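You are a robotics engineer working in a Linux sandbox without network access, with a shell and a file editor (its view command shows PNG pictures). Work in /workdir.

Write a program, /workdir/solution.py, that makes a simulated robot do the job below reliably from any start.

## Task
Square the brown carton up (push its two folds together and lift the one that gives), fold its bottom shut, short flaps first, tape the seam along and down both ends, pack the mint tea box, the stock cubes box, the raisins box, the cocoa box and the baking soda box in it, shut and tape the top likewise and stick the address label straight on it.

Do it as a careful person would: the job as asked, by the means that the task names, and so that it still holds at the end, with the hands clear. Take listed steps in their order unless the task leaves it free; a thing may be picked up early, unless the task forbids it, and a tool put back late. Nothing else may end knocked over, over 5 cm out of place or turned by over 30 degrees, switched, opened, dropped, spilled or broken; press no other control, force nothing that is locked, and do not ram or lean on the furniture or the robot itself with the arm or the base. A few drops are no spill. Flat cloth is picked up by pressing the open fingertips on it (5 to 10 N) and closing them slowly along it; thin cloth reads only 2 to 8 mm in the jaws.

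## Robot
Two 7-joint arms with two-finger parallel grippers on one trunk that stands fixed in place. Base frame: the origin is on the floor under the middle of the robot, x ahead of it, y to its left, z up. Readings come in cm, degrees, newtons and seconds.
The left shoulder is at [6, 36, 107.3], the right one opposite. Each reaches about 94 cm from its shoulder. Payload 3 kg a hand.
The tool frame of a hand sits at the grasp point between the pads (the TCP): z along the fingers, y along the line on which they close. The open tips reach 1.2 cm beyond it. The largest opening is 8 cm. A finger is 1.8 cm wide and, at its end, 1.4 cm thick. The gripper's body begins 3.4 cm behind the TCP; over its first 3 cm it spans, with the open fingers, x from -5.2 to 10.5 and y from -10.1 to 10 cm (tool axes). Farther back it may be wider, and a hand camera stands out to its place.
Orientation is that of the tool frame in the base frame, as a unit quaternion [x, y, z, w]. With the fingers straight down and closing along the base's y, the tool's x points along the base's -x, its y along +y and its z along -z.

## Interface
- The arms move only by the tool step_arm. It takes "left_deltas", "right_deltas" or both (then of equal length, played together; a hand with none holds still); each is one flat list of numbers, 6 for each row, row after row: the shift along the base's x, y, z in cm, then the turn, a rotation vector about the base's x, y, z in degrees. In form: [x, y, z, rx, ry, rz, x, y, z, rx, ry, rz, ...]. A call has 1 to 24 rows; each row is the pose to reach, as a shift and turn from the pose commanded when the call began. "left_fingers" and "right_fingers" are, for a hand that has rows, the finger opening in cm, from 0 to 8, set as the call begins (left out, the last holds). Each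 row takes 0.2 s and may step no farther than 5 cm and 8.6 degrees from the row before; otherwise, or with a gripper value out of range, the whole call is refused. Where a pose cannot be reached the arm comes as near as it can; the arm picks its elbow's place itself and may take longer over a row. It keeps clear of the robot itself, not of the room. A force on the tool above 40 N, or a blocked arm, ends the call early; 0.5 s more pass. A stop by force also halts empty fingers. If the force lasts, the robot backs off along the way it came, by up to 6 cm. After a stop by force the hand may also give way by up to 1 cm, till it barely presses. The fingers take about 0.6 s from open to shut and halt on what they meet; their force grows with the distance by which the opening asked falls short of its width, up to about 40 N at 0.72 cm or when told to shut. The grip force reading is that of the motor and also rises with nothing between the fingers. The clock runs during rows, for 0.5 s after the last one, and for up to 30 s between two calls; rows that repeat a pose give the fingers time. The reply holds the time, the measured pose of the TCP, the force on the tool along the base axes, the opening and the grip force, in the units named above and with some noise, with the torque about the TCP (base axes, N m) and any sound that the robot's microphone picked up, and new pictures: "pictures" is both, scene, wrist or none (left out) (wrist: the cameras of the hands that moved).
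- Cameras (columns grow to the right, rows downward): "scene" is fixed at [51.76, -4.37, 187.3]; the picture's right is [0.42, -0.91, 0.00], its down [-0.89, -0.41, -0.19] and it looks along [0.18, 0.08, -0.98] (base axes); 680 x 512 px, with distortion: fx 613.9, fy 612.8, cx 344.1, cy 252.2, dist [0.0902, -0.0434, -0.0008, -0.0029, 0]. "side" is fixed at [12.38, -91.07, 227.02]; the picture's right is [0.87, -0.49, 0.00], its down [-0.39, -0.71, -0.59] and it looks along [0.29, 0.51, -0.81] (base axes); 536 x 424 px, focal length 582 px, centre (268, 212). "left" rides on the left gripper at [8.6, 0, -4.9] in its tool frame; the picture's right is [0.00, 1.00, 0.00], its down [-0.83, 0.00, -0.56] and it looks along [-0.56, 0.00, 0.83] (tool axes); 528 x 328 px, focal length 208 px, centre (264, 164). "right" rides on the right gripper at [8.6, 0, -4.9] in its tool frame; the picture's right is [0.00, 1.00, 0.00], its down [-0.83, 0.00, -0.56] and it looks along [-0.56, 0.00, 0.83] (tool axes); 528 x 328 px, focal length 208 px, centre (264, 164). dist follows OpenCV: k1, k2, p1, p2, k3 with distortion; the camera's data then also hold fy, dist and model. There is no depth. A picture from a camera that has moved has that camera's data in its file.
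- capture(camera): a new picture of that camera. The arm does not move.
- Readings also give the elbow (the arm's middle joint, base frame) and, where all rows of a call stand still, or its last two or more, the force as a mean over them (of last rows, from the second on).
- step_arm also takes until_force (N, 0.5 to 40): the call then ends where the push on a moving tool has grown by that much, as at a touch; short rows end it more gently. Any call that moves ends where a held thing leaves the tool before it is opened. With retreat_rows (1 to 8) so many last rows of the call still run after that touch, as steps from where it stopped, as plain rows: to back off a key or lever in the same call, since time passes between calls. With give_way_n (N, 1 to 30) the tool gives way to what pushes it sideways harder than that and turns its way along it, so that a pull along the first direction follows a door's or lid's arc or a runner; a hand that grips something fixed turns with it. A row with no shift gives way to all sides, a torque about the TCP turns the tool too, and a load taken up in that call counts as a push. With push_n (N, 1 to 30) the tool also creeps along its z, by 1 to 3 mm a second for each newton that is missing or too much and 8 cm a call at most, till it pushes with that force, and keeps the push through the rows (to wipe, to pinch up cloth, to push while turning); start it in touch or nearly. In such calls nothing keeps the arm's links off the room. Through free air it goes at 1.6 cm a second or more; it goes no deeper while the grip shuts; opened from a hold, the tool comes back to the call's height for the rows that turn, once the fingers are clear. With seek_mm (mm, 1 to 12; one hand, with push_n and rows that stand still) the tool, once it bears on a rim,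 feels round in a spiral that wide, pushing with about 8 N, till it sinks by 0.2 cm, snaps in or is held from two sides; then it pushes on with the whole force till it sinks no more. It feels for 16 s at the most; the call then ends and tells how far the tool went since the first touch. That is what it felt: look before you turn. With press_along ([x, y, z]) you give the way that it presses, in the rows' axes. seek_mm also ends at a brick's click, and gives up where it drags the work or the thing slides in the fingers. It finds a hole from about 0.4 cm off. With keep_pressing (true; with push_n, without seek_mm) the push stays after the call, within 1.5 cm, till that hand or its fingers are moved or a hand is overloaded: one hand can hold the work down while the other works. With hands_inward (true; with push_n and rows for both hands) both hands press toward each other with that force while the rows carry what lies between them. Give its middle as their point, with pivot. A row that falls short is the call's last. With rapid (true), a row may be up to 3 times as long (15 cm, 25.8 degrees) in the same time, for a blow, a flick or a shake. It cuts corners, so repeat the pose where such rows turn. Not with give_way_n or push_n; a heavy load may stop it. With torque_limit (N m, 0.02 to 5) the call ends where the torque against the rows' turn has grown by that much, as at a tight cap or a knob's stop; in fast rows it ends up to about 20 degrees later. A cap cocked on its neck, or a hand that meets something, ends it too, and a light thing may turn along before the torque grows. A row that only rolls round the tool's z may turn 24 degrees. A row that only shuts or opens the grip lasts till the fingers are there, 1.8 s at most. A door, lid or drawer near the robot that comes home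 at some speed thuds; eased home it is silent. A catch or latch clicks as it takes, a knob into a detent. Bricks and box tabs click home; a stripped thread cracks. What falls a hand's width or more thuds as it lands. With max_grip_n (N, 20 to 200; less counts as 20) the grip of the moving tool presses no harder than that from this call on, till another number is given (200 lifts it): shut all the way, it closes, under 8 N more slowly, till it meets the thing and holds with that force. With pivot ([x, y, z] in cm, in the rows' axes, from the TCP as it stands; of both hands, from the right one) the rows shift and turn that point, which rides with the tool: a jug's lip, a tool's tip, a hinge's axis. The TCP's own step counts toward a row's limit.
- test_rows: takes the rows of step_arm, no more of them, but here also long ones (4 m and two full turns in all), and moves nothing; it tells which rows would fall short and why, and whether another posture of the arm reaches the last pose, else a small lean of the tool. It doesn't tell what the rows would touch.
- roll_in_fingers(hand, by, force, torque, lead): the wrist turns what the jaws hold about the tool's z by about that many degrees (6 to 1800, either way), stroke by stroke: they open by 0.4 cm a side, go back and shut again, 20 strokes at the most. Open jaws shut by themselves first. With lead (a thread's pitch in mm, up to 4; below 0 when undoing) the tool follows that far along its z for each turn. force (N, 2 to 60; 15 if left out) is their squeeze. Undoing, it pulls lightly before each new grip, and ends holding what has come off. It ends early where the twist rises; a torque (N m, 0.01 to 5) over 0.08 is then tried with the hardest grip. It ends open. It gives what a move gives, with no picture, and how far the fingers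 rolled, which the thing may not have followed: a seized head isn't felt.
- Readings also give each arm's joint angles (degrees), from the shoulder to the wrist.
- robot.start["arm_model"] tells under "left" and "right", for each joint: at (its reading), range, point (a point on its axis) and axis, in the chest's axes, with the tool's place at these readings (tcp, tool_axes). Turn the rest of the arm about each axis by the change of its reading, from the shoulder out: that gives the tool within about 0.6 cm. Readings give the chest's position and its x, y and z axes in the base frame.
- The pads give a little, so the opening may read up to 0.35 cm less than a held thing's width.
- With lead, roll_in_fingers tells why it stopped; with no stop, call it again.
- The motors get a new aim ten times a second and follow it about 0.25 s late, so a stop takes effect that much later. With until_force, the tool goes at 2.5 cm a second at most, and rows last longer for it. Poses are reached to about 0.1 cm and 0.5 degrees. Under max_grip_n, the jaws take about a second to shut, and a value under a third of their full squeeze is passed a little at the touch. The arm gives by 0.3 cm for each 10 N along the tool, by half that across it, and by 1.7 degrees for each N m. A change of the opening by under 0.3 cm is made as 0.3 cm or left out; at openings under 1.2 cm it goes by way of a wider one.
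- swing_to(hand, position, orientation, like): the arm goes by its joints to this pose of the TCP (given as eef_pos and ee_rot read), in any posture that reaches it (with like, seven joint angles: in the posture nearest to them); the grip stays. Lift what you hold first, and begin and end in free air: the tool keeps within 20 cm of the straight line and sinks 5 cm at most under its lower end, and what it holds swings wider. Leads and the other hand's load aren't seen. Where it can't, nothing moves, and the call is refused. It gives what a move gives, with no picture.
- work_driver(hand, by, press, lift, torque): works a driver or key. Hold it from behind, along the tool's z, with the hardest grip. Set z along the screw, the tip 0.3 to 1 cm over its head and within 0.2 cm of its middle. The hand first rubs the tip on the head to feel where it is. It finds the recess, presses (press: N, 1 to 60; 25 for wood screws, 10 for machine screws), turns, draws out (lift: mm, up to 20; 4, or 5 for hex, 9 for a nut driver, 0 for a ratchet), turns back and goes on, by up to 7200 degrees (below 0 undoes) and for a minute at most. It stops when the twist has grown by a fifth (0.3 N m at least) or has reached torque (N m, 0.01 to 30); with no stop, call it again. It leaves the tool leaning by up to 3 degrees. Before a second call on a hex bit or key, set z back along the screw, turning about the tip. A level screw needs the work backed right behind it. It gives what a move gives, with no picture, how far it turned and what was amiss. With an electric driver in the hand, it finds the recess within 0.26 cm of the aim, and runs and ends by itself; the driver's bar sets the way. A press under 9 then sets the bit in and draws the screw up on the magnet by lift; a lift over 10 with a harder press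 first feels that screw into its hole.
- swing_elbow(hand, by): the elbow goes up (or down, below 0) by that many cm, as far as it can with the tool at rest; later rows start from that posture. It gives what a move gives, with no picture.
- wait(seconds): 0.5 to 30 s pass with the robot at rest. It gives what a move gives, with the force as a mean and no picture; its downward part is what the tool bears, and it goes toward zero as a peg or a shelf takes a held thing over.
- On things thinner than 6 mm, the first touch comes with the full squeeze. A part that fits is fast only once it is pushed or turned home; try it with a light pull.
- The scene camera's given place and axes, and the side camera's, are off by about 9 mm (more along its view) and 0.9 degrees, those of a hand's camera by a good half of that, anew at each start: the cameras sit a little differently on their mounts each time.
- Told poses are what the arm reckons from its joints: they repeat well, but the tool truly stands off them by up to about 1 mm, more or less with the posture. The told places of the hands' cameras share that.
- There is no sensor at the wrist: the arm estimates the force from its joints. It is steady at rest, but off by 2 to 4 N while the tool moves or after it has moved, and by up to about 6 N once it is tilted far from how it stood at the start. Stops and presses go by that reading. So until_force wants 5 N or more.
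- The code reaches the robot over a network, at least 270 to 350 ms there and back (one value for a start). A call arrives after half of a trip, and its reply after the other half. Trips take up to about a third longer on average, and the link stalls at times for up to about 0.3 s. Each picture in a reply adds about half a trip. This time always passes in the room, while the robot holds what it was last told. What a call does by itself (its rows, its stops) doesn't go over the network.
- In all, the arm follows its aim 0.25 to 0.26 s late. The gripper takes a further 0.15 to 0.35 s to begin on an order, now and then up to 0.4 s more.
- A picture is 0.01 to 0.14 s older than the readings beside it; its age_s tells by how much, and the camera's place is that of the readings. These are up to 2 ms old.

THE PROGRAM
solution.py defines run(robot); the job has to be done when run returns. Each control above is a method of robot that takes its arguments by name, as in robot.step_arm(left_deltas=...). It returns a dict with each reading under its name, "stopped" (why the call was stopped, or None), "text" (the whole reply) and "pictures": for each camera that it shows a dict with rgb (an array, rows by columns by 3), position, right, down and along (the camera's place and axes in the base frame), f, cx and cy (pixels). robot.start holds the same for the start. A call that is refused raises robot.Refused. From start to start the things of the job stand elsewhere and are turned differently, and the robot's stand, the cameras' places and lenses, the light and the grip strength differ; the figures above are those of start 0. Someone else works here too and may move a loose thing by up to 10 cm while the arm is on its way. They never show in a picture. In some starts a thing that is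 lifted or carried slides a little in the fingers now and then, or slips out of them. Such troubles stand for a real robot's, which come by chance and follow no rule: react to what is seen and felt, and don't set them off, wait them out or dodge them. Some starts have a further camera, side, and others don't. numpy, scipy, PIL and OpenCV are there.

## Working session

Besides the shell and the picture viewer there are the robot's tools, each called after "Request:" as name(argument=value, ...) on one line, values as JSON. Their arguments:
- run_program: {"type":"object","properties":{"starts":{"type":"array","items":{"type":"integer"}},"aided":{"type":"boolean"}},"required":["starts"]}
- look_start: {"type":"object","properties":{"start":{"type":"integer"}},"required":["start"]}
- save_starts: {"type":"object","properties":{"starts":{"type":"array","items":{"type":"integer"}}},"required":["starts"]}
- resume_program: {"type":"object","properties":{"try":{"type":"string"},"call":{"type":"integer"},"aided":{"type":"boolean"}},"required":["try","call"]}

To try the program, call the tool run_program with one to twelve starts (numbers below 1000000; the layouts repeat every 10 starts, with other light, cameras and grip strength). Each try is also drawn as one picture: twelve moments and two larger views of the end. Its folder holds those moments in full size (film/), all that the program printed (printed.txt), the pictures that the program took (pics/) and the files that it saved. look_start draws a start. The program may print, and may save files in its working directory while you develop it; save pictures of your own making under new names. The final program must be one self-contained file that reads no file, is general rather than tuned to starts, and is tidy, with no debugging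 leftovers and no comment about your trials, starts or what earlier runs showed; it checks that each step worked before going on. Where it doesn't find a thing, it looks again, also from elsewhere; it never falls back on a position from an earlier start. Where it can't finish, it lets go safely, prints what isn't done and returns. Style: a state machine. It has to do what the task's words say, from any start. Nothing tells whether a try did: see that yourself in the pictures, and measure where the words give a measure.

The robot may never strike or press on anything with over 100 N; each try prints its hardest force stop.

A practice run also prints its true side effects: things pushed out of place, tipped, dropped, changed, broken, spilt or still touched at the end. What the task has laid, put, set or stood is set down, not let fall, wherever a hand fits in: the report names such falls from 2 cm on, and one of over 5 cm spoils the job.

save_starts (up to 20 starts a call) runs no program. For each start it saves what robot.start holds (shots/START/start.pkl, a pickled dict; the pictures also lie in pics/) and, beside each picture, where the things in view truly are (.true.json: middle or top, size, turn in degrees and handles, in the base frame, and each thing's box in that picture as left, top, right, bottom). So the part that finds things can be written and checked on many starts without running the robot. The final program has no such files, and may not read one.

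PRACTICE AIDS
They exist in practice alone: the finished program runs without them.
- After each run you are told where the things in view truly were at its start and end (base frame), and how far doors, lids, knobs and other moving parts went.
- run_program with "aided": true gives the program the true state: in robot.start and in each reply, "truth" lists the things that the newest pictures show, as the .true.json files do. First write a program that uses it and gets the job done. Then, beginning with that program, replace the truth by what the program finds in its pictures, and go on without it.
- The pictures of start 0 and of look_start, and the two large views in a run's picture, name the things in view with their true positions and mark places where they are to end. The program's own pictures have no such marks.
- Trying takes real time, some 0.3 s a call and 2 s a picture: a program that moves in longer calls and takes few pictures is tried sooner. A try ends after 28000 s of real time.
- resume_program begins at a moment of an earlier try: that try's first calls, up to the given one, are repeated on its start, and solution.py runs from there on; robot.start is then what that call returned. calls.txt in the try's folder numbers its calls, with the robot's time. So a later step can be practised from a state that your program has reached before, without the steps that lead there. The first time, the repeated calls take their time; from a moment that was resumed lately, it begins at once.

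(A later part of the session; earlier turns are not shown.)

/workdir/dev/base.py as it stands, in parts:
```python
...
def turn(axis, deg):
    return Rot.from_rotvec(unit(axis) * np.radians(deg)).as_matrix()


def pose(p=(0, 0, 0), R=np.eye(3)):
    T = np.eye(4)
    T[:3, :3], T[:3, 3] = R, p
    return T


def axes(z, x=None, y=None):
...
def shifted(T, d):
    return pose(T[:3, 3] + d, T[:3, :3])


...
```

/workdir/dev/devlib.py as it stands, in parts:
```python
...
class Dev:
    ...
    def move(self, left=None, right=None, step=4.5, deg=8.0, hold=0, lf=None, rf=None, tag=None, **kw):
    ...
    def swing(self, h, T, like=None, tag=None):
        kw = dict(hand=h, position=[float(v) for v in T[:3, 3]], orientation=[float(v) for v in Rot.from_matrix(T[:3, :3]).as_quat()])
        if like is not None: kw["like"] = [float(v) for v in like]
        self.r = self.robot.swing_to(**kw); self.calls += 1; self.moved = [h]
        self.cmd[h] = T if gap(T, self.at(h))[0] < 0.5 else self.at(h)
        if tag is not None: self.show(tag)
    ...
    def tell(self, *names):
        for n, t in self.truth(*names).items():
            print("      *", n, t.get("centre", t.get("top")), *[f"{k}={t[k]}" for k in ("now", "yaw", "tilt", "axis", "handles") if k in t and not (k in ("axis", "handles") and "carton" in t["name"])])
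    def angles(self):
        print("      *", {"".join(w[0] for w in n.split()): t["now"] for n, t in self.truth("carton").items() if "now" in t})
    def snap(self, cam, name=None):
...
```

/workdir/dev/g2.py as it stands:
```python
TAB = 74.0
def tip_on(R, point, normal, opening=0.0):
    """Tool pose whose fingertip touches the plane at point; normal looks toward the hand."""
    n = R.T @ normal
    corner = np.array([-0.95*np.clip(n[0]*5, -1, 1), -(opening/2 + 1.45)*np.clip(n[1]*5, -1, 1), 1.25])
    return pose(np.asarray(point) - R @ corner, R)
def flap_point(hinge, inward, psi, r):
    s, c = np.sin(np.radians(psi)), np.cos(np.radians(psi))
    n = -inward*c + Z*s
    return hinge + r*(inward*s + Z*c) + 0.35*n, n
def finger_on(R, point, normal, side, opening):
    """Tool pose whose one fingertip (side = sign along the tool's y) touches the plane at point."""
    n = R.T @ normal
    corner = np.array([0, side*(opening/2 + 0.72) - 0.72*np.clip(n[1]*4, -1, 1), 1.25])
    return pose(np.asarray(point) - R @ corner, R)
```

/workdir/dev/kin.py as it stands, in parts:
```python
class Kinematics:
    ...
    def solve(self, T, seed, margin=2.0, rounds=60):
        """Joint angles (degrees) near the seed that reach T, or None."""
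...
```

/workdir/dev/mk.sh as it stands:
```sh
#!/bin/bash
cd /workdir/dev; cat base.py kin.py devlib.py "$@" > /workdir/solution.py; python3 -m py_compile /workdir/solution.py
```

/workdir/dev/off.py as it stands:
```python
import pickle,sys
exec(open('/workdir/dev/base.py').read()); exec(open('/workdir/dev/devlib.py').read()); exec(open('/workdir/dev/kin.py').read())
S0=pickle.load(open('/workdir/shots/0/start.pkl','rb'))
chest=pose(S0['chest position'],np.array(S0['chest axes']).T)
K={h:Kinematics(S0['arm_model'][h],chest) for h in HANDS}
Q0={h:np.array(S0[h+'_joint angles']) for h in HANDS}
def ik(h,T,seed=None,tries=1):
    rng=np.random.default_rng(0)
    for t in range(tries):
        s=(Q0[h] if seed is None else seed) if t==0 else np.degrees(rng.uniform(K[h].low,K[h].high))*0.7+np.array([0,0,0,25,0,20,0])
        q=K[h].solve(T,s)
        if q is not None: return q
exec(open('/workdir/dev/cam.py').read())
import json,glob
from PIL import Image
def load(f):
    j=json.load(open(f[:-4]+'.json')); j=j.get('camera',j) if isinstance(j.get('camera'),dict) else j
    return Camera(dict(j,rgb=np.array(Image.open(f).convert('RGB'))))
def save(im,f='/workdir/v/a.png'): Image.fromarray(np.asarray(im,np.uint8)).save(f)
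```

View /workdir/v/a.png

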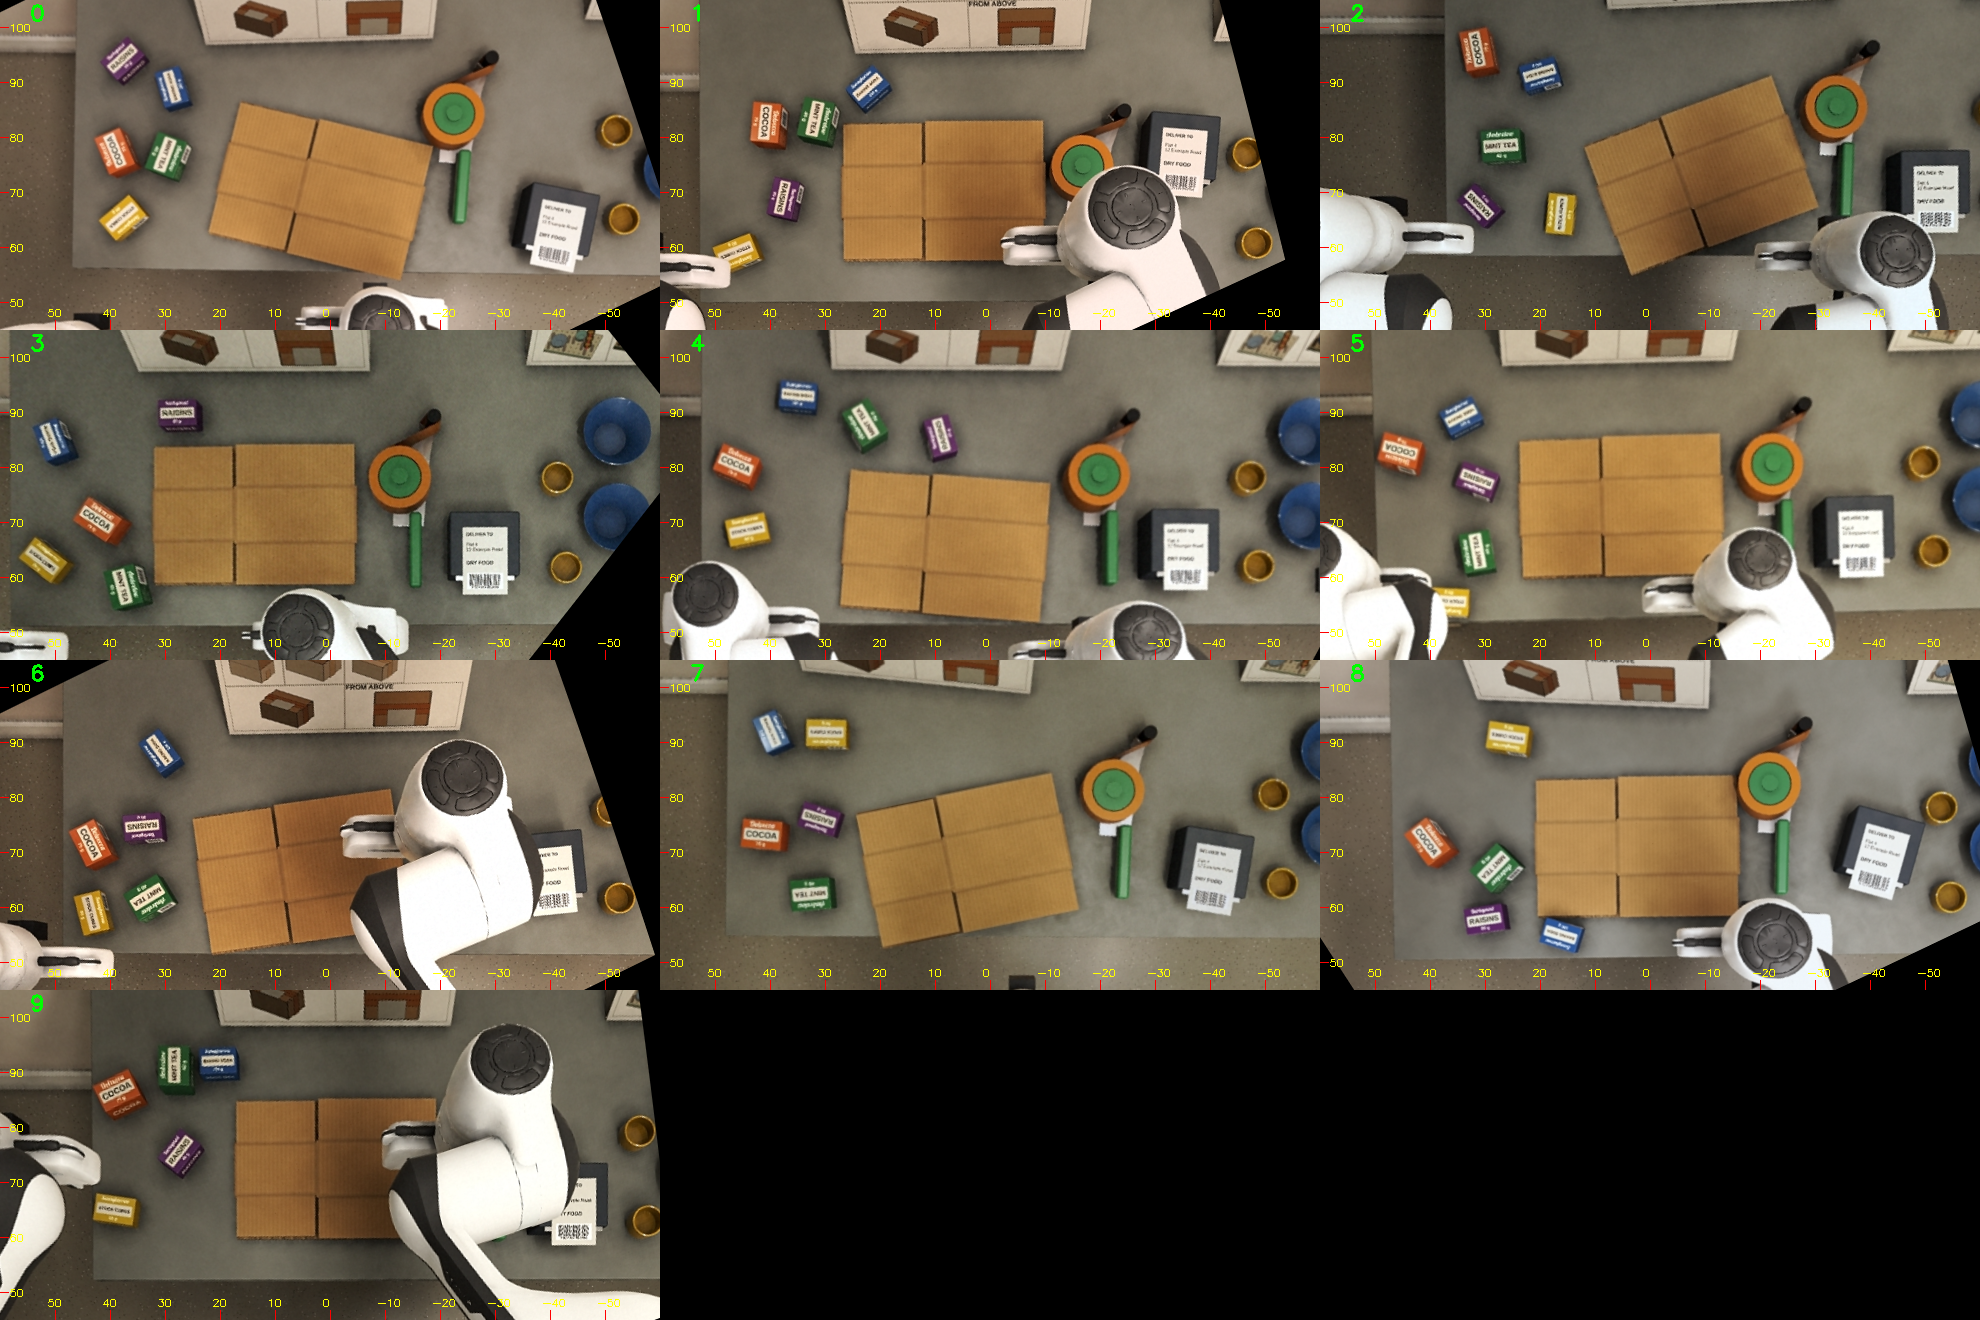

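```bash
cd /workdir/dev; for f in e3 e5 e9 e10 e12; do echo "#### $f"; cat $f.py; done
```

```text
#### e3
TAB = 74.0
def run(robot):
    d = Dev(robot)
    # start 1: folds at y=26.5, -10.5, x=71
    RL, RR = axes(-Z, x=Y), turn(Z, -70) @ DOWN
    L, R = pose([69, 20, 77.5], DOWN), pose([69, -3, 77.5], DOWN)
    d.move(left=[shifted(L, Z*10), L], right=[shifted(R, Z*10), R], lf=0, rf=0, tag="over")
    d.move(left=shifted(L, -1.4*Z), right=shifted(R, -1.2*Z), step=0.5, hold=2, tag="press")
    s = np.array([-8, 2.5, 0])
    d.move(left=shifted(d.cmd["left"], s), right=shifted(d.cmd["right"], s), step=1, tag="drag"); d.snap("scene"); d.tell("wall")
    d.move(left=shifted(d.cmd["left"], Z*8), right=shifted(d.cmd["right"], Z*8))
    w = d.truth("left wall")["left wall"]
    x0, yl = w["pivot"][0], w["pivot"][1] + 15
    yr = yl - 37
    L = pose([x0, yl + 2.5, TAB + 1.35], RL); R = pose([x0, yr - 2.5, TAB + 1.35], RR)
    d.move(left=[shifted(L, Z*8), L], right=[shifted(R, Z*8), R], lf=4, rf=0, tag="beside")
    d.move(left=shifted(L, -Y*1.55), step=0.5, tag="left at")
    d.move(right=shifted(R, Y*3), step=0.25, until_force=6, tag="right at"); d.tell("wall")
    R0 = d.cmd["right"]
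    def arc(a):
        a0 = np.radians(2); a = np.radians(a)
        return shifted(R0, Y*(15*(np.cos(a0) - np.cos(a)) + 0.15) + Z*15*(np.sin(a) - np.sin(a0)))
    d.move(right=arc(2), hold=2, tag="preload")
    last = 2
    for a in (10, 25, 40, 55):
        d.move(right=[arc(b) for b in np.arange(last + 1, a + 1, 2.0)], hold=2, tag=f"arc {a}"); last = a
        d.angles()
    d.snap("side")
    d.move(right=[arc(b) for b in np.arange(last, 20, -3.0)], hold=2, tag=f"back"); d.angles()
    d.move(right=shifted(d.cmd["right"], -Y*3), hold=10, tag="off"); d.snap("scene"); d.tell("wall")
#### e5
TAB = 74.0
def held(R, local, at):
    return pose(np.array(at) - R @ np.array(local, float), R)
def run(robot):
    d = Dev(robot)
    x0, yA = 63.2, 28.9
    RL, RR = axes(-Z, x=Y), turn(Z, -70) @ DOWN
    cL = np.array([-0.9, 0, 1.0]); cR = RR.T @ np.array([0, 1.32, -0.5])
    def state(theta, alpha, shift=0, pre=0.0, lean=(0, 0), sink=0, lift=0):
        a, b = np.radians(alpha), np.radians(theta - alpha)
        B = np.array([x0, yA - 22 + shift, TAB + 0.35 + lift])
        A = B + 22*np.array([0, np.cos(a), np.sin(a)]); C = B + 15*np.array([0, -np.cos(b), np.sin(b)])
        out = 0.3*np.sin(np.radians(theta/2))
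        return (held(turn(X, -lean[0]) @ RL, cL, A + Y*(out - pre) - Z*sink), held(turn(X, lean[1]) @ RR, cR, C - Y*(out - pre) - Z*sink))
    def go(states, tag, **kw):
        d.move(left=[s[0] for s in states], right=[s[1] for s in states], hold=2, step=1.2, deg=4, tag=tag, **kw)
        d.tell("left wall")
    L, R = state(2, 0, pre=-1.2)
    d.move(left=[shifted(L, Z*8), L], right=[shifted(R, Z*8), R], lf=4, rf=0, tag="beside")
    go([state(2, 0, pre=0.6)], "push")
    go([state(2 + a, a, pre=0.6) for a in (0.5, 1, 2, 3, 5, 7, 9, 11, 13)], "lift")
    level = lambda t: np.degrees(np.arctan2(15*np.sin(np.radians(t)), 22 + 15*np.cos(np.radians(t))))
    def at(t, **kw):
        return state(t, max(13, level(t)), pre=np.interp(t, [15, 40], [0.6, 0.1]), sink=np.interp(t, [20, 50], [0, 0.8]),
                     lean=(np.interp(t, [50, 125], [0, 36]), np.interp(t, [50, 125], [0, 18])), **kw)
    for t0, t1 in ((15, 45), (45, 75), (75, 100), (100, 124)):
        go([at(t) for t in np.linspace(t0, t1, 9)[1:]], f"{t1}")
    d.snap("side")
    for t0, t1 in ((124, 110), (110, 95), (95, 80)):
        go([state(t, level(t), pre=0.1, sink=0.8, lean=(36, 18)) for t in np.linspace(t0, t1, 4)[1:]], f"{t1}")
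    d.snap("side")
#### e9
TAB = 74.0
def held(R, local, at):
    return pose(np.array(at) - R @ np.array(local, float), R)
def run(robot):
    d = Dev(robot)
    x0, yA = 63.2, 28.9
    RL, RR = axes(-Z, x=Y), turn(Z, -70) @ DOWN
    cL = np.array([-0.9, 0, 1.0]); cR = RR.T @ np.array([0, 1.32, -0.5])
    def state(theta, alpha, shift=0, pre=0.0, lean=(0, 0), sink=0, lift=0):
        a, b = np.radians(alpha), np.radians(theta - alpha)
        B = np.array([x0, yA - 22 + shift, TAB + 0.35 + lift])
        A = B + 22*np.array([0, np.cos(a), np.sin(a)]); C = B + 15*np.array([0, -np.cos(b), np.sin(b)])
        out = 0.3*np.sin(np.radians(theta/2))
        return (held(turn(X, -lean[0]) @ RL, cL, A + Y*(out - pre) - Z*sink), held(turn(X, lean[1]) @ RR, cR, C - Y*(out - pre) - Z*sink))
    def go(states, tag, **kw):
        d.move(left=[s[0] for s in states], right=[s[1] for s in states], hold=2, step=1.2, deg=4, tag=tag, **kw)
        d.tell("left wall")
    level = lambda t: np.degrees(np.arctan2(15*np.sin(np.radians(t)), 22 + 15*np.cos(np.radians(t))))
    go([state(t, level(t), pre=0.1, sink=0.8, lean=(38, 18)) for t in (127, 130, 132)], "132")
    d.r = robot.wait(seconds=12); d.show("held"); d.tell("left wall")
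    S = [state(t, level(t), pre=0.2, sink=0.8, lean=(38, 18)) for t in (126, 120, 114, 108, 102)]
    for s in np.linspace(0, 1, 12)[1:]:
        t = 102 - 4*s
        L, R = state(t, level(t)*(1 - s) + 0.5*s, shift=-11*s, pre=0.2, sink=0.8*(1-s), lean=(38, 18 - 10*s))
        S.append((pose([L[0,3], L[1,3], max(L[2,3], 75.7)], L[:3,:3]), shifted(R, -Z*0.8*s)))
    go(S, "lay")
    d.move(right=shifted(d.cmd["right"], -Y*5), step=1.5, tag="release")
    d.move(right=shifted(d.cmd["right"], Z*8), left=[shifted(d.cmd["left"], Y*3 + Z*3), shifted(d.cmd["left"], Y*15 + Z*20)])
    RH = axes(X, x=-Y)
    d.move(right=[pose([45, -12, 104], DOWN), pose([44, -2, 97], turn(Y, 45) @ RH), pose([44, 5, 90], RH)], left=pose([50, 35, 105], DOWN), tag="front")
    d.snap("scene"); d.tell("wall", "back bottom")
    print(d.r["right_joint angles"])
#### e10
def run(robot):
    d = Dev(robot)
    RH = axes(X, x=-Y)
    G = pose([52.8, 4.9, 89.5], RH)
    d.move(right=[shifted(G, -X*6), G], rf=3, step=2)
    d.move(rf=0, hold=4)
    C0 = pose([63.1, 4.7, 81.85], turn(Z, 1) @ axes(-X, x=Y))
    GinC = np.linalg.inv(C0) @ G
    def at(p, pitch, yaw):
        return pose(p, turn(Z, yaw) @ turn(Y, pitch) @ axes(-X, x=Y)) @ GinC
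    d.move(right=at([63.1, 4.7, 86], 0, 0), step=1.5)
    d.move(right=[at([63.1, 4.7, 90], 30, 0), at([63, 4.7, 90.5], 60, 0), at([62, 4.7, 89], 90, 0)], deg=6)
    d.move(right=at([62, 4.7, 86.6], 90, 0), step=0.7, hold=2, tag="down")
    d.move(rf=3, hold=3)
    d.move(right=shifted(d.cmd["right"], Z*8))
    C = np.array([62, 4.7, 86.6]); lam = 50
    def both(psi, r=3.8, back=0):
        out = []
        for s in (1, -1):
            p, n = flap_point(C + s*Y*11 + Z*4.7 + X*1.5, -s*Y, psi, r)
            out.append(tip_on(turn(X, -s*lam) @ DOWN, p + back*n, n))
        return out
    L, R = both(0, back=5)
    d.move(left=[shifted(L, Z*8), L], right=[shifted(R, Z*12), R], lf=0, rf=0, tag="beside"); d.snap("scene"); d.tell("flap", "left wall")
    def go(psis, tag, **kw):
        S = [both(p, **kw) for p in psis]
        d.move(left=[s[0] for s in S], right=[s[1] for s in S], step=1.5, hold=2, tag=tag); d.angles()
    go([0, 10, 20, 30], "30"); go([40, 50, 60], "60"); go([70, 80, 90], "90"); go([100, 110], "110")
    d.snap("side")
    d.r = robot.wait(seconds=8); d.show("held")
    go([100, 90, 80, 70, 60], "60")
    L, R = both(60, back=6)
    d.move(left=shifted(L, Y*8), right=shifted(R, -Y*8)); d.snap("side"); d.angles(); d.tell("wall")
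#### e12
def run(robot):
    d = Dev(robot)
    C = np.array([62.05, 5.3, 86.6]); lam = 15
    def both(psi, back=0):
        out = []
        r = np.interp(psi, [0, 45, 90, 135], [5.5, 5.0, 3.8, 3.9])
        for s in (1, -1):
            p, n = flap_point(C + s*Y*11 + Z*4.7, -s*Y, psi, r)
            out.append(finger_on(turn(X, -s*lam) @ DOWN, p + back*n, n, -s, 8))
        return out
    L, R = both(0, back=3)
    d.move(left=[shifted(L, Z*8), L], right=[shifted(R, Z*12), R], lf=8, rf=8, tag="beside"); d.snap("side")
    def go(psis, tag, **kw):
        S = [both(p, **kw) for p in psis]
        d.move(left=[s[0] for s in S], right=[s[1] for s in S], step=1.5, hold=2, tag=tag); d.angles()
    go(range(0, 141, 10), "140"); go([150, 155], "155"); go([161], "161")
    d.r = robot.wait(seconds=8); d.show("held")
    go([150, 140, 130, 120, 110, 100, 90, 80], "80")
    RG = axes(-Z, x=-Y)
    C0 = pose([62.0, 5.3, 86.6])
    G = C0 @ pose([7.67, 0, 10.5], RG)
    d.move(left=[shifted(d.cmd["left"], Z*10+Y*3), pose([55, 35, 108], axes(-Z, x=Y))], right=[shifted(d.cmd["right"], Z*12), shifted(G, Z*7)], rf=3)
    d.move(right=G, step=2); d.move(rf=0, hold=4)
    GinC = np.linalg.inv(C0) @ G
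    C = np.array([64.5, 4.7, 86.6])
    d.move(right=[shifted(G, Z), pose(C + Z, turn(Z, -45)) @ GinC, pose(C + Z, turn(Z, -90)) @ GinC], deg=6)
    d.move(right=pose(C, turn(Z, -90)) @ GinC, step=0.5); d.move(rf=3, hold=3)
    d.move(right=shifted(d.cmd["right"], Z*7))
    lam = 35
    def both(psi, r=4.5, back=0):
        out = []
        for s in (1, -1):
            p, n = flap_point(C + s*Y*7.5 + Z*5.05, -s*Y, psi, r)
            out.append(tip_on(turn(X, -s*lam) @ axes(-Z, x=s*Y), p + back*n, n, 6))
        return out
    L, R = both(0, back=4)
    d.move(left=[shifted(L, Z*8), L], right=[shifted(R, Z*8), R], lf=6, rf=6, tag="beside"); d.snap("scene"); d.tell("wall")
    go([0, 10, 20, 30, 40], "40"); go([50, 60], "60"); go([70, 80, 90, 95], "95")
    d.snap("left"); d.snap("right")
```

```bash
cd /workdir/dev; for f in e13 e14 e15 e17 e19 e20 e21; do echo "#### $f"; cat $f.py; done
```

```text
#### e13
def run(robot):
    d = Dev(robot)
    C = np.array([64.65, 4.65, 86.6]); TOP = 92.0
    d.r = robot.wait(seconds=5); d.show("held")
    d.move(left=shifted(d.cmd["left"], Z*9+Y*5), right=shifted(d.cmd["right"], Z*9-Y*5), step=2, hold=3)
    LP = turn(Y, -25) @ DOWN
    P = np.array([C[0]-8, C[1], TOP])
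    d.move(left=pose([52, 25, 108], LP), right=pose([60, -20, 105], DOWN), lf=3.5, rf=4)
    d.snap("scene"); d.angles(); d.tell("gun")
    g = d.truth("gun")["green tape gun"]
    Gun = pose(g["handles"][0], turn(Z, g["yaw"]))
    G = Gun @ pose([4.8, 0, -0.2], DOWN)
    TinG = np.linalg.inv(Gun) @ G
    tool = lambda P, tau: gun_pose(P, tau) @ TinG
    d.move(right=[shifted(G, Z * 15), shifted(G, Z * 5)], left=tip_on(LP, P + Z*9, Z), tag="over")
    d.move(right=G, step=2, tag="at")
    d.move(rf=0, hold=4, tag="grip"); print(d.r["right_finger_force"])
    d.move(left=tip_on(LP, P - Z*0.6, Z), step=1, hold=2, tag="flaps"); d.snap("left"); d.angles()
    d.move(right=shifted(G, Z * 25), step=2.5, tag="lift")
    d.move(right=[tool((82, -10, 100), 30), tool((80, C[1], 98), 0)], step=3, deg=6, tag="far")
    d.move(right=tool((79.5, C[1], 86.5), 0), step=2, hold=2, tag="low"); print(d.r["right_moment"])
    d.snap("side"); d.snap("right"); d.tell("gun", "tape", "wall")
#### e14
def run(robot):
    d = Dev(robot)
    C = np.array([64.65, 5.1, 86.6]); TOP = 92.0; FAR = 75.85
    TinG = pose([4.8, 0, -0.2], DOWN)
    tool = lambda P, tau: gun_pose(P, tau) @ TinG
    def roller(): return apply(d.at("right") @ np.linalg.inv(TinG), ROLLER)
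    def rep(): print("      roller", roller(), "M", d.r["right_moment"], "LF", d.force("left"))
    rep()
    d.move(right=tool((FAR+1.25+0.5, C[1], 86.5), 0), step=1, hold=2, tag="near"); rep()
    d.move(right=tool((FAR+1.25-0.5, C[1], 86.5), 0), step=0.3, hold=3, tag="press"); rep()
    d.move(right=tool((FAR+1.25-1.0, C[1], 86.5), 0), step=0.3, hold=3, tag="press"); rep()
    d.snap("side"); d.tell("gun", "tape", "wall")
    d.move(right=tool((FAR+1.25-1.0, C[1], TOP), 0), step=0.6, hold=2, tag="up"); rep()
    arc = [tool((FAR + 0.25*np.cos(a), C[1], TOP + 0.75*np.sin(a)), 10*a/1.57) for a in np.radians([22, 45, 67, 90])]
    d.move(right=arc, step=0.5, deg=3, hold=2, tag="corner"); rep()
    d.snap("side"); d.tell("gun", "tape", "wall")
    d.move(right=tool((FAR-8, C[1], TOP+0.75), 10), step=0.6, hold=2, tag="top"); rep()
    d.snap("side"); d.snap("scene"); d.tell("gun", "tape", "wall"); d.angles()
#### e15
def run(robot):
    d = Dev(robot)
    C = np.array([64.65, 5.1, 86.6]); TOP = 92.0; FAR = 75.85; NEAR = 53.35
    TinG = pose([4.8, 0, -0.2], DOWN)
    tool = lambda P, tau: gun_pose(P, tau) @ TinG
    d.cmd["right"] = tool((FAR-8, C[1], TOP+0.75), 10)
    def roller(): return apply(d.at("right") @ np.linalg.inv(TinG), ROLLER)
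    def rep(): print("      roller", roller(), "M", d.r["right_moment"], "LF", d.force("left"))
    d.move(left=shifted(d.cmd["left"], Z*4-X*3), step=1, hold=3, tag="left off"); rep(); sync(d, "left")
    d.snap("left"); d.angles()
    LS = turn(X, -45) @ axes(-Z, x=Y)
    P = np.array([FAR-5, C[1]+5, TOP])
    d.move(left=[shifted(d.cmd["left"], Y*18), tip_on(LS, P + Z*5 + Y*12, Z), tip_on(LS, P + Z*2, Z)], tag="round")
    d.move(left=tip_on(LS, P - Z*0.5, Z), step=0.7, hold=2, tag="hold")
    d.move(right=tool((FAR-12, C[1], TOP+0.85), 0), step=0.6, deg=2, hold=2, tag="top"); rep()
    d.move(right=tool((NEAR+3, C[1], TOP+0.85), 0), step=1.0, hold=2, tag="top"); rep()
    d.move(right=tool((NEAR, C[1], TOP+0.85), 25), step=0.6, deg=4, hold=2, tag="edge"); rep()
    d.snap("side")
    arc = [tool((NEAR - 0.85*np.sin(a), C[1], TOP + 0.85*np.cos(a)), 25 + 55*a/1.57) for a in np.radians([22, 45, 67, 90])]
    d.move(right=arc, step=3, deg=5, hold=2, tag="corner"); rep()
    d.move(right=tool((NEAR-0.85, C[1], TOP-5.5), 80), step=0.6, hold=2, tag="down"); rep()
    d.snap("side"); d.tell("gun", "wall")
    for tau in (60, 50, 40, 35, 30, 25):
        d.move(right=tool((NEAR-0.85, C[1], TOP-5.5), tau), step=3, deg=4, hold=2, tag=f"tilt{tau}"); rep()
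    d.snap("side"); d.tell("gun", "wall")
    d.move(right=tool((NEAR-8, C[1], TOP-5.5), 40), step=1, deg=4, hold=2, tag="away"); rep()
    d.snap("side"); d.snap("scene"); d.tell("gun", "wall"); d.angles()
#### e17
def run(robot):
    d = Dev(robot)
    C = np.array([64.65, 5.1, 86.6]); TOP = 92.0; FAR = 75.85; NEAR = 53.35
    TinG = pose([4.8, 0, -0.2], DOWN)
    tool = lambda P, tau: gun_pose(P, tau) @ TinG
    d.cmd["right"] = tool((NEAR+3, C[1], TOP+0.85), 0)
    def roller(): return apply(d.at("right") @ np.linalg.inv(TinG), ROLLER)
    def rep(): print("      roller", roller(), "M", d.r["right_moment"], "LF", d.force("left"))
    d.move(left=shifted(d.cmd["left"], -Z*0.5), hold=2, tag="firm")
    d.move(right=tool((NEAR+0.3, C[1], TOP+0.95), 0), step=1, hold=1, tag="edge"); rep()
    TAU = 80
    d.move(right=[tool((NEAR-0.8, C[1], TOP+1.5), 15), tool((NEAR-2.0, C[1], TOP+0.8), 40), tool((NEAR-2.1, C[1], TOP-1.0), TAU)], step=3, deg=6, hold=2, tag="round"); rep()
    d.move(right=tool((NEAR-0.8, C[1], TOP-1.0), TAU), step=0.5, hold=2, tag="press"); rep()
    d.move(right=tool((NEAR-0.8, C[1], TOP-3.5), TAU), step=0.6, hold=2, tag="down"); rep()
    d.move(right=tool((NEAR-0.8, C[1], TOP-6), TAU), step=0.6, hold=2, tag="down"); rep()
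    d.snap("side"); d.tell("gun", "wall")
    for tau in (60, 45, 35):
        d.move(right=tool((NEAR-0.9, C[1], TOP-6), tau), step=3, deg=6, hold=2, tag=f"tilt{tau}"); rep()
    d.move(right=tool((NEAR-8, C[1], TOP-6), 35), step=2, deg=4, hold=2, tag=f"away"); rep()
    d.move(left=shifted(d.cmd["left"], Z*6+Y*6), right=shifted(d.cmd["right"], Z*8-Y*25), hold=2); sync(d)
    d.move(left=[shifted(view([38,18,98],[53,5,88],120), Z*8+Y*5), view([38,18,98],[53,5,88],120)], hold=2, tag="near", lf=8); d.snap("left")
#### e19
def run(robot):
    d = Dev(robot)
    Gun = pose([61.0, -17.7, 76.9], turn(Z, -7))
    G = Gun @ pose([4.8, 0, -0.2], DOWN)
    d.move(left=pose([45, 30, 108], DOWN), right=[shifted(G, Z*28-X*8), shifted(G, Z*6)], tag="over")
    d.move(right=shifted(G, Z*0.1), step=1, hold=2, tag="down")
    d.move(rf=4, hold=3); d.move(right=shifted(G, Z*12), rf=4, tag="up")
    Lb = pose([74.1, -33.5, 81.5], turn(Z, -5))
    end = apply(Lb, [-5.7, 0, 0])
    d.move(right=[shifted(G, Z*16), pose(end + [0, 0, 4], turn(Y, -25) @ DOWN)], rf=8, hold=2, tag="look"); d.snap("right"); d.tell("gun", "label")
    d.move(right=[pose(end + [-5, 0, 8], turn(Y, -20) @ axes(-Z, x=-Y)), pose(end + [-3, 0, 1], turn(Z, -5) @ turn(Y, -50) @ axes(-Z, x=-Y))], rf=4, hold=2, tag="look"); d.snap("right"); d.tell("gun", "label"); print(d.r["right_joint angles"])
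#### e20
def run(robot):
    d = Dev(robot)
    Lb = pose([74.1, -33.5, 81.5], turn(Z, -5))
    R = turn(Y, -55) @ axes(-Z, x=-Y)
    def tip(x, z, R=R): return Lb @ pose(np.array([-5.7 + x, 0, z]) - 1.25 * R[:, 2], R)
    d.move(right=tip(1.6, 0.1), rf=3, step=1, hold=2, tag="at"); d.snap("right")
    d.move(rf=0, hold=4, tag="grip"); d.snap("right"); d.tell("label")
    d.move(right=tip(1.6, 1.5), step=0.5, hold=2, tag="up"); d.snap("right"); d.tell("label")
    d.move(right=tip(1.6, 5), step=0.5, hold=2, tag="up"); d.snap("right"); d.tell("label")
    d.move(right=tip(-2, 12), step=1, hold=2, tag="up"); d.snap("right"); d.tell("label")
    d.move(right=tip(-4, 18, turn(Y, -80) @ axes(-Z, x=-Y)), step=1, hold=2, tag="up"); d.snap("right"); d.tell("label")
#### e21
def run(robot):
    d = Dev(robot)
    Lb = pose([65.0, 5.6, 92.05], turn(Z, 2)) @ pose([0, -3.7, 0])
    def tip(x, z, pitch=55):
        R = turn(Y, -pitch) @ axes(-Z, x=-Y)
        return Lb @ pose(np.array([-5.7 + x, 0, z]) - 1.25 * R[:, 2], R)
    d.move(right=shifted(d.cmd["right"], Z*10), step=2, tag="up")
    d.swing("right", tip(1.8, 12), like=[30, 10, 0, 130, 0, -15, -50], tag="swing"); print(d.r["right_joint angles"])
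    d.move(left=view([62,26,100],[65,2,93],150), lf=8, hold=2, tag="obs"); d.snap("left"); d.tell("label")
    for x, z in ((4.5, 8), (4.3, 6.5), (3.2, 5), (2.6, 3.5), (2.2, 2.2)):
        d.move(right=tip(x, z), step=0.5, hold=2, tag=f"z{z}"); d.snap("left"); d.tell("label")
    d.move(rf=2, hold=4, tag="open"); d.snap("left"); d.tell("label")
    d.move(right=tip(-3, 2.8), step=0.5, hold=2, tag="back"); d.snap("left"); d.tell("label")
    d.move(right=tip(-8, 8), step=2, hold=2, tag="back"); d.snap("left"); d.tell("label")
```

```bash
cd /workdir/dev; cat > t.py <<'E'
exec(open('off.py').read()); exec(open('g2.py').read())
def flip_pose(C, s, phi, sense, pen=0.3, z0=-2.0, lift=0):
    rho=np.interp(phi,[0,180],[35,-30])
    Rc=C[:3,:3]@turn(Y,sense*phi)
    R=Rc@axes(-s*Y,x=-Z)@turn(Y,rho)
    h=np.interp(phi,[0,180],[84.6,81.4])+lift
    p=np.array([C[0,3],C[1,3],h])+C[:3,:3]@(s*Y*(7.85-pen))
    n=C[:3,:3]@(s*Y)
    return pose(p-R@np.array([-0.95*np.clip((R.T@n)[0]*5,-1,1),0,1.25]),R)
for c,th in (((65,5.6),2),((66,-12),-15),((63,12),-15)):
  C=pose([*c,86.6],turn(Z,th))
  for h,s in (('left',1),('right',-1)):
    for sense in (1,-1):
        best=[]
        rng=np.random.default_rng(0)
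        for q5 in (-90,90):
          for q7 in (-180,-45,90):
           for q6 in (80,-20):
            q=np.array([0,20,0,110,q5,q6,q7]); Q=[]
            for phi in range(0,181,20):
                q=K[h].solve(flip_pose(C,s,phi,sense,lift=7*min(1,phi/20,(180-phi)/20)),q)
                if q is None: break
                Q.append(q)
            if q is not None:
                Q=np.array(Q); m=np.minimum(Q-np.degrees(K[h].low),np.degrees(K[h].high)-Q).min()
                best.append((m,Q[0].round(),Q[-1].round()))
        best.sort(key=lambda b:-b[0])
        print(c,h,sense,best[:1])
print(flip_pose(pose([65,5.6,86.6]),1,0,1))
E
python3 t.py
```

```text
(65, 5.6) left 1 [(np.float64(57.58023030490911), array([  10.,   34.,   -1.,  112.,   77.,   56., -138.]), array([  9.,  40.,  -1., 109.,  82.,  60.,  36.]))]
(65, 5.6) left -1 []
(65, 5.6) right 1 [(np.float64(53.17067297716431), array([  17.,   39.,    3.,  103.,   77.,   52., -132.]), array([ 14.,  45.,   5., 100.,  81.,  55.,  41.]))]
(65, 5.6) right -1 []
(66, -12) left 1 [(np.float64(37.31792226199408), array([  20.,   51.,    2.,   82.,   65.,   62., -124.]), array([22., 57., -1., 78., 72., 66., 51.]))]
(66, -12) left -1 []
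(66, -12) right 1 [(np.float64(49.36168477051612), array([ -43.,   43.,   52.,  123.,   57.,   25., -131.]), array([-34.,  43.,  40., 119.,  72.,  34.,  35.]))]
(66, -12) right -1 []
(63, 12) left 1 [(np.float64(47.63106175471489), array([   4.,   40.,   -4.,  101.,   59.,   73., -140.]), array([ 11.,  47., -14.,  97.,  68.,  81.,  34.]))]
(63, 12) left -1 []
(63, 12) right 1 [(np.float64(34.2553366538925), array([  22.,   35.,   11.,  110.,  103.,   31., -140.]), array([  2.,  45.,  31., 107., 104.,  26.,  27.]))]
(63, 12) right -1 []
[[ 0.    1.    0.   65.  ]
 [ 0.57  0.   -0.82 14.72]
 [-0.82  0.   -0.57 84.54]
 [ 0.    0.    0.    1.  ]]
```

```bash
cd /workdir/dev; cat > e22.py <<'E'
def flip_pose(C, s, phi, pen=0.3, lift=0):
    rho=np.interp(phi,[0,180],[35,-30])
    R=C[:3,:3]@turn(Y,phi)@axes(-s*Y,x=-Z)@turn(Y,rho)
    h=np.interp(phi,[0,180],[84.6,81.4])+lift
    p=np.array([C[0,3],C[1,3],h])+C[:3,:3]@(s*Y*(7.85-pen))
    n=C[:3,:3]@(s*Y)
    return pose(p-R@np.array([-0.95*np.clip((R.T@n)[0]*5,-1,1),0,1.25]),R)
def run(robot):
    d = Dev(robot)
    C=pose([65.0,5.6,86.6],turn(Z,2))
    d.move(right=shifted(d.cmd["right"], Z*22-X*10))
    d.swing("right", shifted(flip_pose(C,-1,0,-10),Z*16), like=[17,30,3,103,77,52,-132], tag="r")
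    d.swing("left", shifted(flip_pose(C,1,0,-10),Z*16), like=[10,25,0,112,77,56,-138], tag="l")
    def go(S, tag, **kw):
        d.move(left=[flip_pose(C,1,*s) for s in S], right=[flip_pose(C,-1,*s) for s in S], tag=tag, **kw)
    go([(0,-3)], "beside", lf=8, rf=8); d.snap("side")
    go([(0,-0.3)], "near", step=1, hold=2)
    go([(0,0.0)], "touch", step=1, hold=2)
    go([(0,0.35)], "squeeze", step=0.5, hold=3)
    go([(0,0.35,2),(20,0.35,5),(45,0.35,7.5)], "45", step=2, deg=5, hold=2); d.snap("side"); d.tell("left wall")
    go([(p,0.35,7.5) for p in (60,75,90)], "90", step=2, deg=5, hold=2)
    go([(p,0.35,7.5) for p in (105,120,135)], "135", step=2, deg=5, hold=2); d.snap("side"); d.tell("left wall")
    go([(150,0.35,7),(165,0.35,5),(180,0.35,2)], "180", step=2, deg=5, hold=2); d.snap("side"); d.tell("left wall")
    go([(180,0.35,0.1)], "down", step=0.5, hold=2)
    go([(180,-4,0.1)], "off", step=1.5, hold=2); d.snap("side"); d.snap("scene"); d.tell("wall"); d.angles()
E
./mk.sh e22.py
```

```text
(no output)
```

Request:
resume_program(try="runs/031_start1", call=101, aided=true)

```text
start 1: the program ran to its end; ended at 287 s after 19 calls; force stops 0; side effects: none; picture: runs/034_start1/film.png
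truly, at the start (base frame, cm): brown carton middle [71.0, 15.5, 74.2], turned -90.0 degrees; mint tea box middle [83.2, 30.3, 76.0], turned 168.0 degrees; brown carton inside top [66.5, 15.5, 81.8], turned -90.0 degrees; stock cubes box middle [59.7, 45.1, 75.3], turned 111.0 degrees; raisins box middle [69.4, 36.4, 75.6], turned 167.0 degrees; cocoa box middle [82.6, 39.1, 76.0], turned 175.0 degrees; baking soda box middle [89.3, 21.3, 75.5], turned -49.0 degrees; address label middle [74.1, -33.5, 81.5], turned -95.0 degrees; brown carton back bottom flap middle [62.1, 0.5, 75.1], turned to 0.0 degrees (shut 90.0, open 0.0); green tape gun middle [70.5, -17.2, 76.9], turned -7.0 degrees; brown carton left bottom flap middle [62.5, 19.0, 74.8], turned to 0.0 degrees (shut 90.0, open 0.0); brown carton back wall middle [71.0, 0.5, 75.1], turned to 178.0 degrees (shut 90.0, open 0.0); brown carton front bottom flap middle [62.1, 15.5, 74.2], turned to 0.0 degrees (shut 90.0, open 0.0); brown carton left wall middle [71.0, 19.0, 74.8], turned to 2.0 degrees (shut 90.0, open 0.0); label feeder middle [76.7, -33.7, 77.7], turned -95.0 degrees; brown carton back top flap middle [79.9, 0.5, 75.1], turned to 0.0 degrees (shut 90.0, open 0.0)
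truly, at the end (base frame, cm): brown carton middle [65.6, 13.3, 79.2], turned 2.0 degrees; mint tea box middle [83.2, 30.3, 76.0], turned 168.0 degrees; brown carton inside top [65.9, 5.6, 74.8], turned 2.0 degrees; stock cubes box middle [59.7, 45.1, 75.3], turned 111.0 degrees; raisins box middle [69.4, 36.4, 75.6], turned 167.0 degrees; cocoa box middle [82.6, 39.1, 76.0], turned 175.0 degrees; baking soda box middle [89.3, 21.3, 75.5], turned -49.0 degrees; address label middle [74.1, -33.5, 81.5], turned -95.0 degrees; brown carton back wall middle [66.8, -2.0, 79.2], turned to 92.6 degrees (shut 90.0, open 0.0); brown carton front top flap middle [65.7, 13.2, 88.1], turned to 1.3 degrees (shut 90.0, open 0.0); brown carton back top flap middle [66.8, -2.0, 88.1], turned to 0.7 degrees (shut 90.0, open 0.0); brown carton front bottom flap middle [65.8, 9.5, 74.2], turned to 90.3 degrees (shut 90.0, open 0.0); brown carton back bottom flap middle [66.7, 1.8, 74.2], turned to 90.1 degrees (shut 90.0, open 0.0); green tape gun middle [70.8, -17.3, 76.9], turned -7.0 degrees; brown carton left bottom flap middle [58.9, 5.5, 74.6], turned to 90.0 degrees (shut 90.0, open 0.0); brown carton left wall middle [55.1, 5.2, 79.2], turned to 87.4 degrees (shut 90.0, open 0.0)
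truly, parts that move: brown carton back bottom flap turns from 90 (shut) to 0 (open) degrees: 0 at the start, 0 to 90.2 on the way, 90.1 at the end; brown carton left bottom flap turns from 90 (shut) to 0 (open) degrees: 0 at the start, 0 to 91.8 on the way, 90 at the end; brown carton back wall turns from 90 (shut) to 0 (open) degrees: 178 at the start, 92.5 to 178 on the way, 92.6 at the end; brown carton front bottom flap turns from 90 (shut) to 0 (open) degrees: 0 at the start, 0 to 90.3 on the way, 90.3 at the end; brown carton left wall turns from 90 (shut) to 0 (open) degrees: 2 at the start, 2 to 87.5 on the way, 87.4 at the end; brown carton back top flap turns from 90 (shut) to 0 (open) degrees: 0 at the start, 0 to 0.7 on the way, 0.7 at the end; brown carton right bottom flap turns from 90 (shut) to 0 (open) degrees: 91.9 at the start, 90 to 91.9 on the way, 90 at the end; brown carton right wall turns from 90 (shut) to 0 (open) degrees: 87.5 at the start, 87.4 to 87.5 on the way, 87.4 at the end
[r] #2 t=252.6 | r p=[ 65.68 -13.85 100.52] e=0.05,0.3 F=[-3.   2.8  2.3] o=3.99
[l] #3 t=257.8 | l p=[ 64.32  25.01 100.58] e=0.04,0.1 F=[ 1.8  0.1 -1.8] o=8.0
[beside] #4 t=259.7 | l p=[64.55 18.01 84.45] e=0.09,0.3 F=[ 2.7  0.  -1.5] o=8.0 | r p=[65.44 -6.78 84.58] e=0.05,0.1 F=[-2.2  0.9  3.7] o=8.0
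[near] #6 t=262.0 | l p=[64.67 15.31 84.53] e=0.01,0.1 F=[ 2.6  1.3 -0.8] o=8.0 | r p=[65.32 -4.14 84.54] e=0.03,0.2 F=[-2.3  0.1  3.4] o=8.0
[touch] #7 t=263.5 | l p=[64.64 15.05 84.53] e=0.05,0.1 F=[ 3.5 -0.2 -0.1] o=8.0 | r p=[65.27 -3.83 84.53] e=0.06,0.1 F=[-1.   0.4  2.6] o=8.0
[squeeze] #8 t=265.2 | l p=[64.74 14.98 84.52] e=0.32,0.3 F=[ 2.5  4.5 -0.4] o=8.0 | r p=[65.41 -3.75 84.56] e=0.30,0.1 F=[-0.8 -4.1  2.6] o=7.98
[45] #9 t=269.0 | l p=[64.39 14.84 90.91] e=0.28,0.3 F=[ 1.5  5.9 -1.6] o=8.0 | r p=[65.1  -3.75 90.89] e=0.38,0.1 F=[-1.1 -2.9  3.1] o=7.98
      * left wall [71.3, 5.8, 82.0] now=87.4
[90] #11 t=273.2 | l p=[64.55 14.7  90.46] e=0.36,0.4 F=[ 0.7  6.3 -0.9] o=8.0 | r p=[65.26 -3.49 90.39] e=0.37,0.3 F=[-0.9 -3.   4.5] o=7.98
[135] #12 t=276.8 | l p=[65.18 14.85 89.27] e=0.30,0.2 F=[ 2.2  4.6 -1.8] o=8.0 | r p=[65.85 -3.65 89.2 ] e=0.35,0.4 F=[-1.8 -2.6  4.7] o=8.0
      * left wall [57.0, 5.3, 82.3] now=87.4
[180] #14 t=280.9 | l p=[64.69 14.97 83.2 ] e=0.32,0.3 F=[ 1.5  5.2 -1. ] o=8.0 | r p=[65.4  -3.72 83.2 ] e=0.28,0.2 F=[-2.2 -3.4  4.9] o=8.0
      * left wall [55.1, 5.2, 79.2] now=87.4
[down] #16 t=283.5 | l p=[64.73 14.96 81.39] e=0.32,0.2 F=[2.2 5.8 0.9] o=8.0 | r p=[65.4  -3.76 81.35] e=0.32,0.1 F=[-1.7 -3.   5.4] o=8.0
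[off] #17 t=285.4 | l p=[64.57 18.98 81.3 ] e=0.04,0.3 F=[ 0.3  0.9 -0.2] o=8.0 | r p=[65.46 -7.77 81.26] e=0.05,0.2 F=[-2.5  3.1  4.3] o=8.0
      * back wall [66.8, -2.0, 79.2] now=92.6
      * left wall [55.1, 5.2, 79.2] now=87.4
      * {'bw': 92.6, 'ftf': 1.3, 'btf': 0.7, 'fbf': 90.3, 'bbf': 90.1, 'lbf': 90.0, 'lw': 87.4}
```

```bash
cd /workdir; ls runs/033_start1 runs/033_start1/pics runs/034_start1/pics; cat dev/mont.py; python3 dev/mont.py v/a.png 2 1.8 $(ls runs/033_start1/pics/*left.png | sed -n '1p;5p') $(ls runs/034_start1/pics/*side.png | sed -n '2p;4p')
```

```text
runs/033_start1:
calls.txt
film
film.png
pics
printed.txt
snap_00_left.pkl
snap_01_left.pkl
snap_02_left.pkl
snap_03_left.pkl
snap_04_left.pkl
snap_05_left.pkl
snap_06_left.pkl
snap_07_left.pkl
snap_08_left.pkl
solution.py

runs/033_start1/pics:
159_right.json
159_right.png
163_left.json
163_left.png
166_left.json
166_left.png
168_left.json
168_left.png
170_left.json
170_left.png
172_left.json
172_left.png
174_left.json
174_left.png
177_left.json
177_left.png
179_left.json
179_left.png
181_left.json
181_left.png

runs/034_start1/pics:
147_right.json
147_right.png
153_side.json
153_side.png
158_side.json
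158_side.png
162_side.json
162_side.png
164_side.json
164_side.png
167_side.json
167_side.png
168_scene.json
168_scene.png
#!/usr/bin/env python3
# usage: mont.py out.png cols scale file[:x0,y0,x1,y1][@rot] ...
import sys,cv2,numpy as np,os
out,cols,sc=sys.argv[1],int(sys.argv[2]),float(sys.argv[3])
ims=[]
for a in sys.argv[4:]:
    rot=0
    if '@' in a: a,rot=a.split('@'); rot=int(rot)
    f,_,c=a.partition(':')
    im=cv2.imread(f)
    if c:
        x0,y0,x1,y1=map(int,c.split(',')); im=im[y0:y1,x0:x1]
    im=np.ascontiguousarray(np.rot90(im,rot))
    im=cv2.resize(im,None,fx=sc,fy=sc,interpolation=cv2.INTER_CUBIC if sc>1 else cv2.INTER_AREA)
    cv2.putText(im,os.path.basename(f)[:-4],(3,14),cv2.FONT_HERSHEY_SIMPLEX,0.5,(0,255,255),1,cv2.LINE_AA)
    ims.append(im)
h=max(i.shape[0] for i in ims); w=max(i.shape[1] for i in ims)
rows=(len(ims)+cols-1)//cols
M=np.zeros((rows*h,cols*w,3),np.uint8)
for k,i in enumerate(ims): M[k//cols*h:k//cols*h+i.shape[0],k%cols*w:k%cols*w+i.shape[1]]=i
cv2.imwrite(out,M)
```

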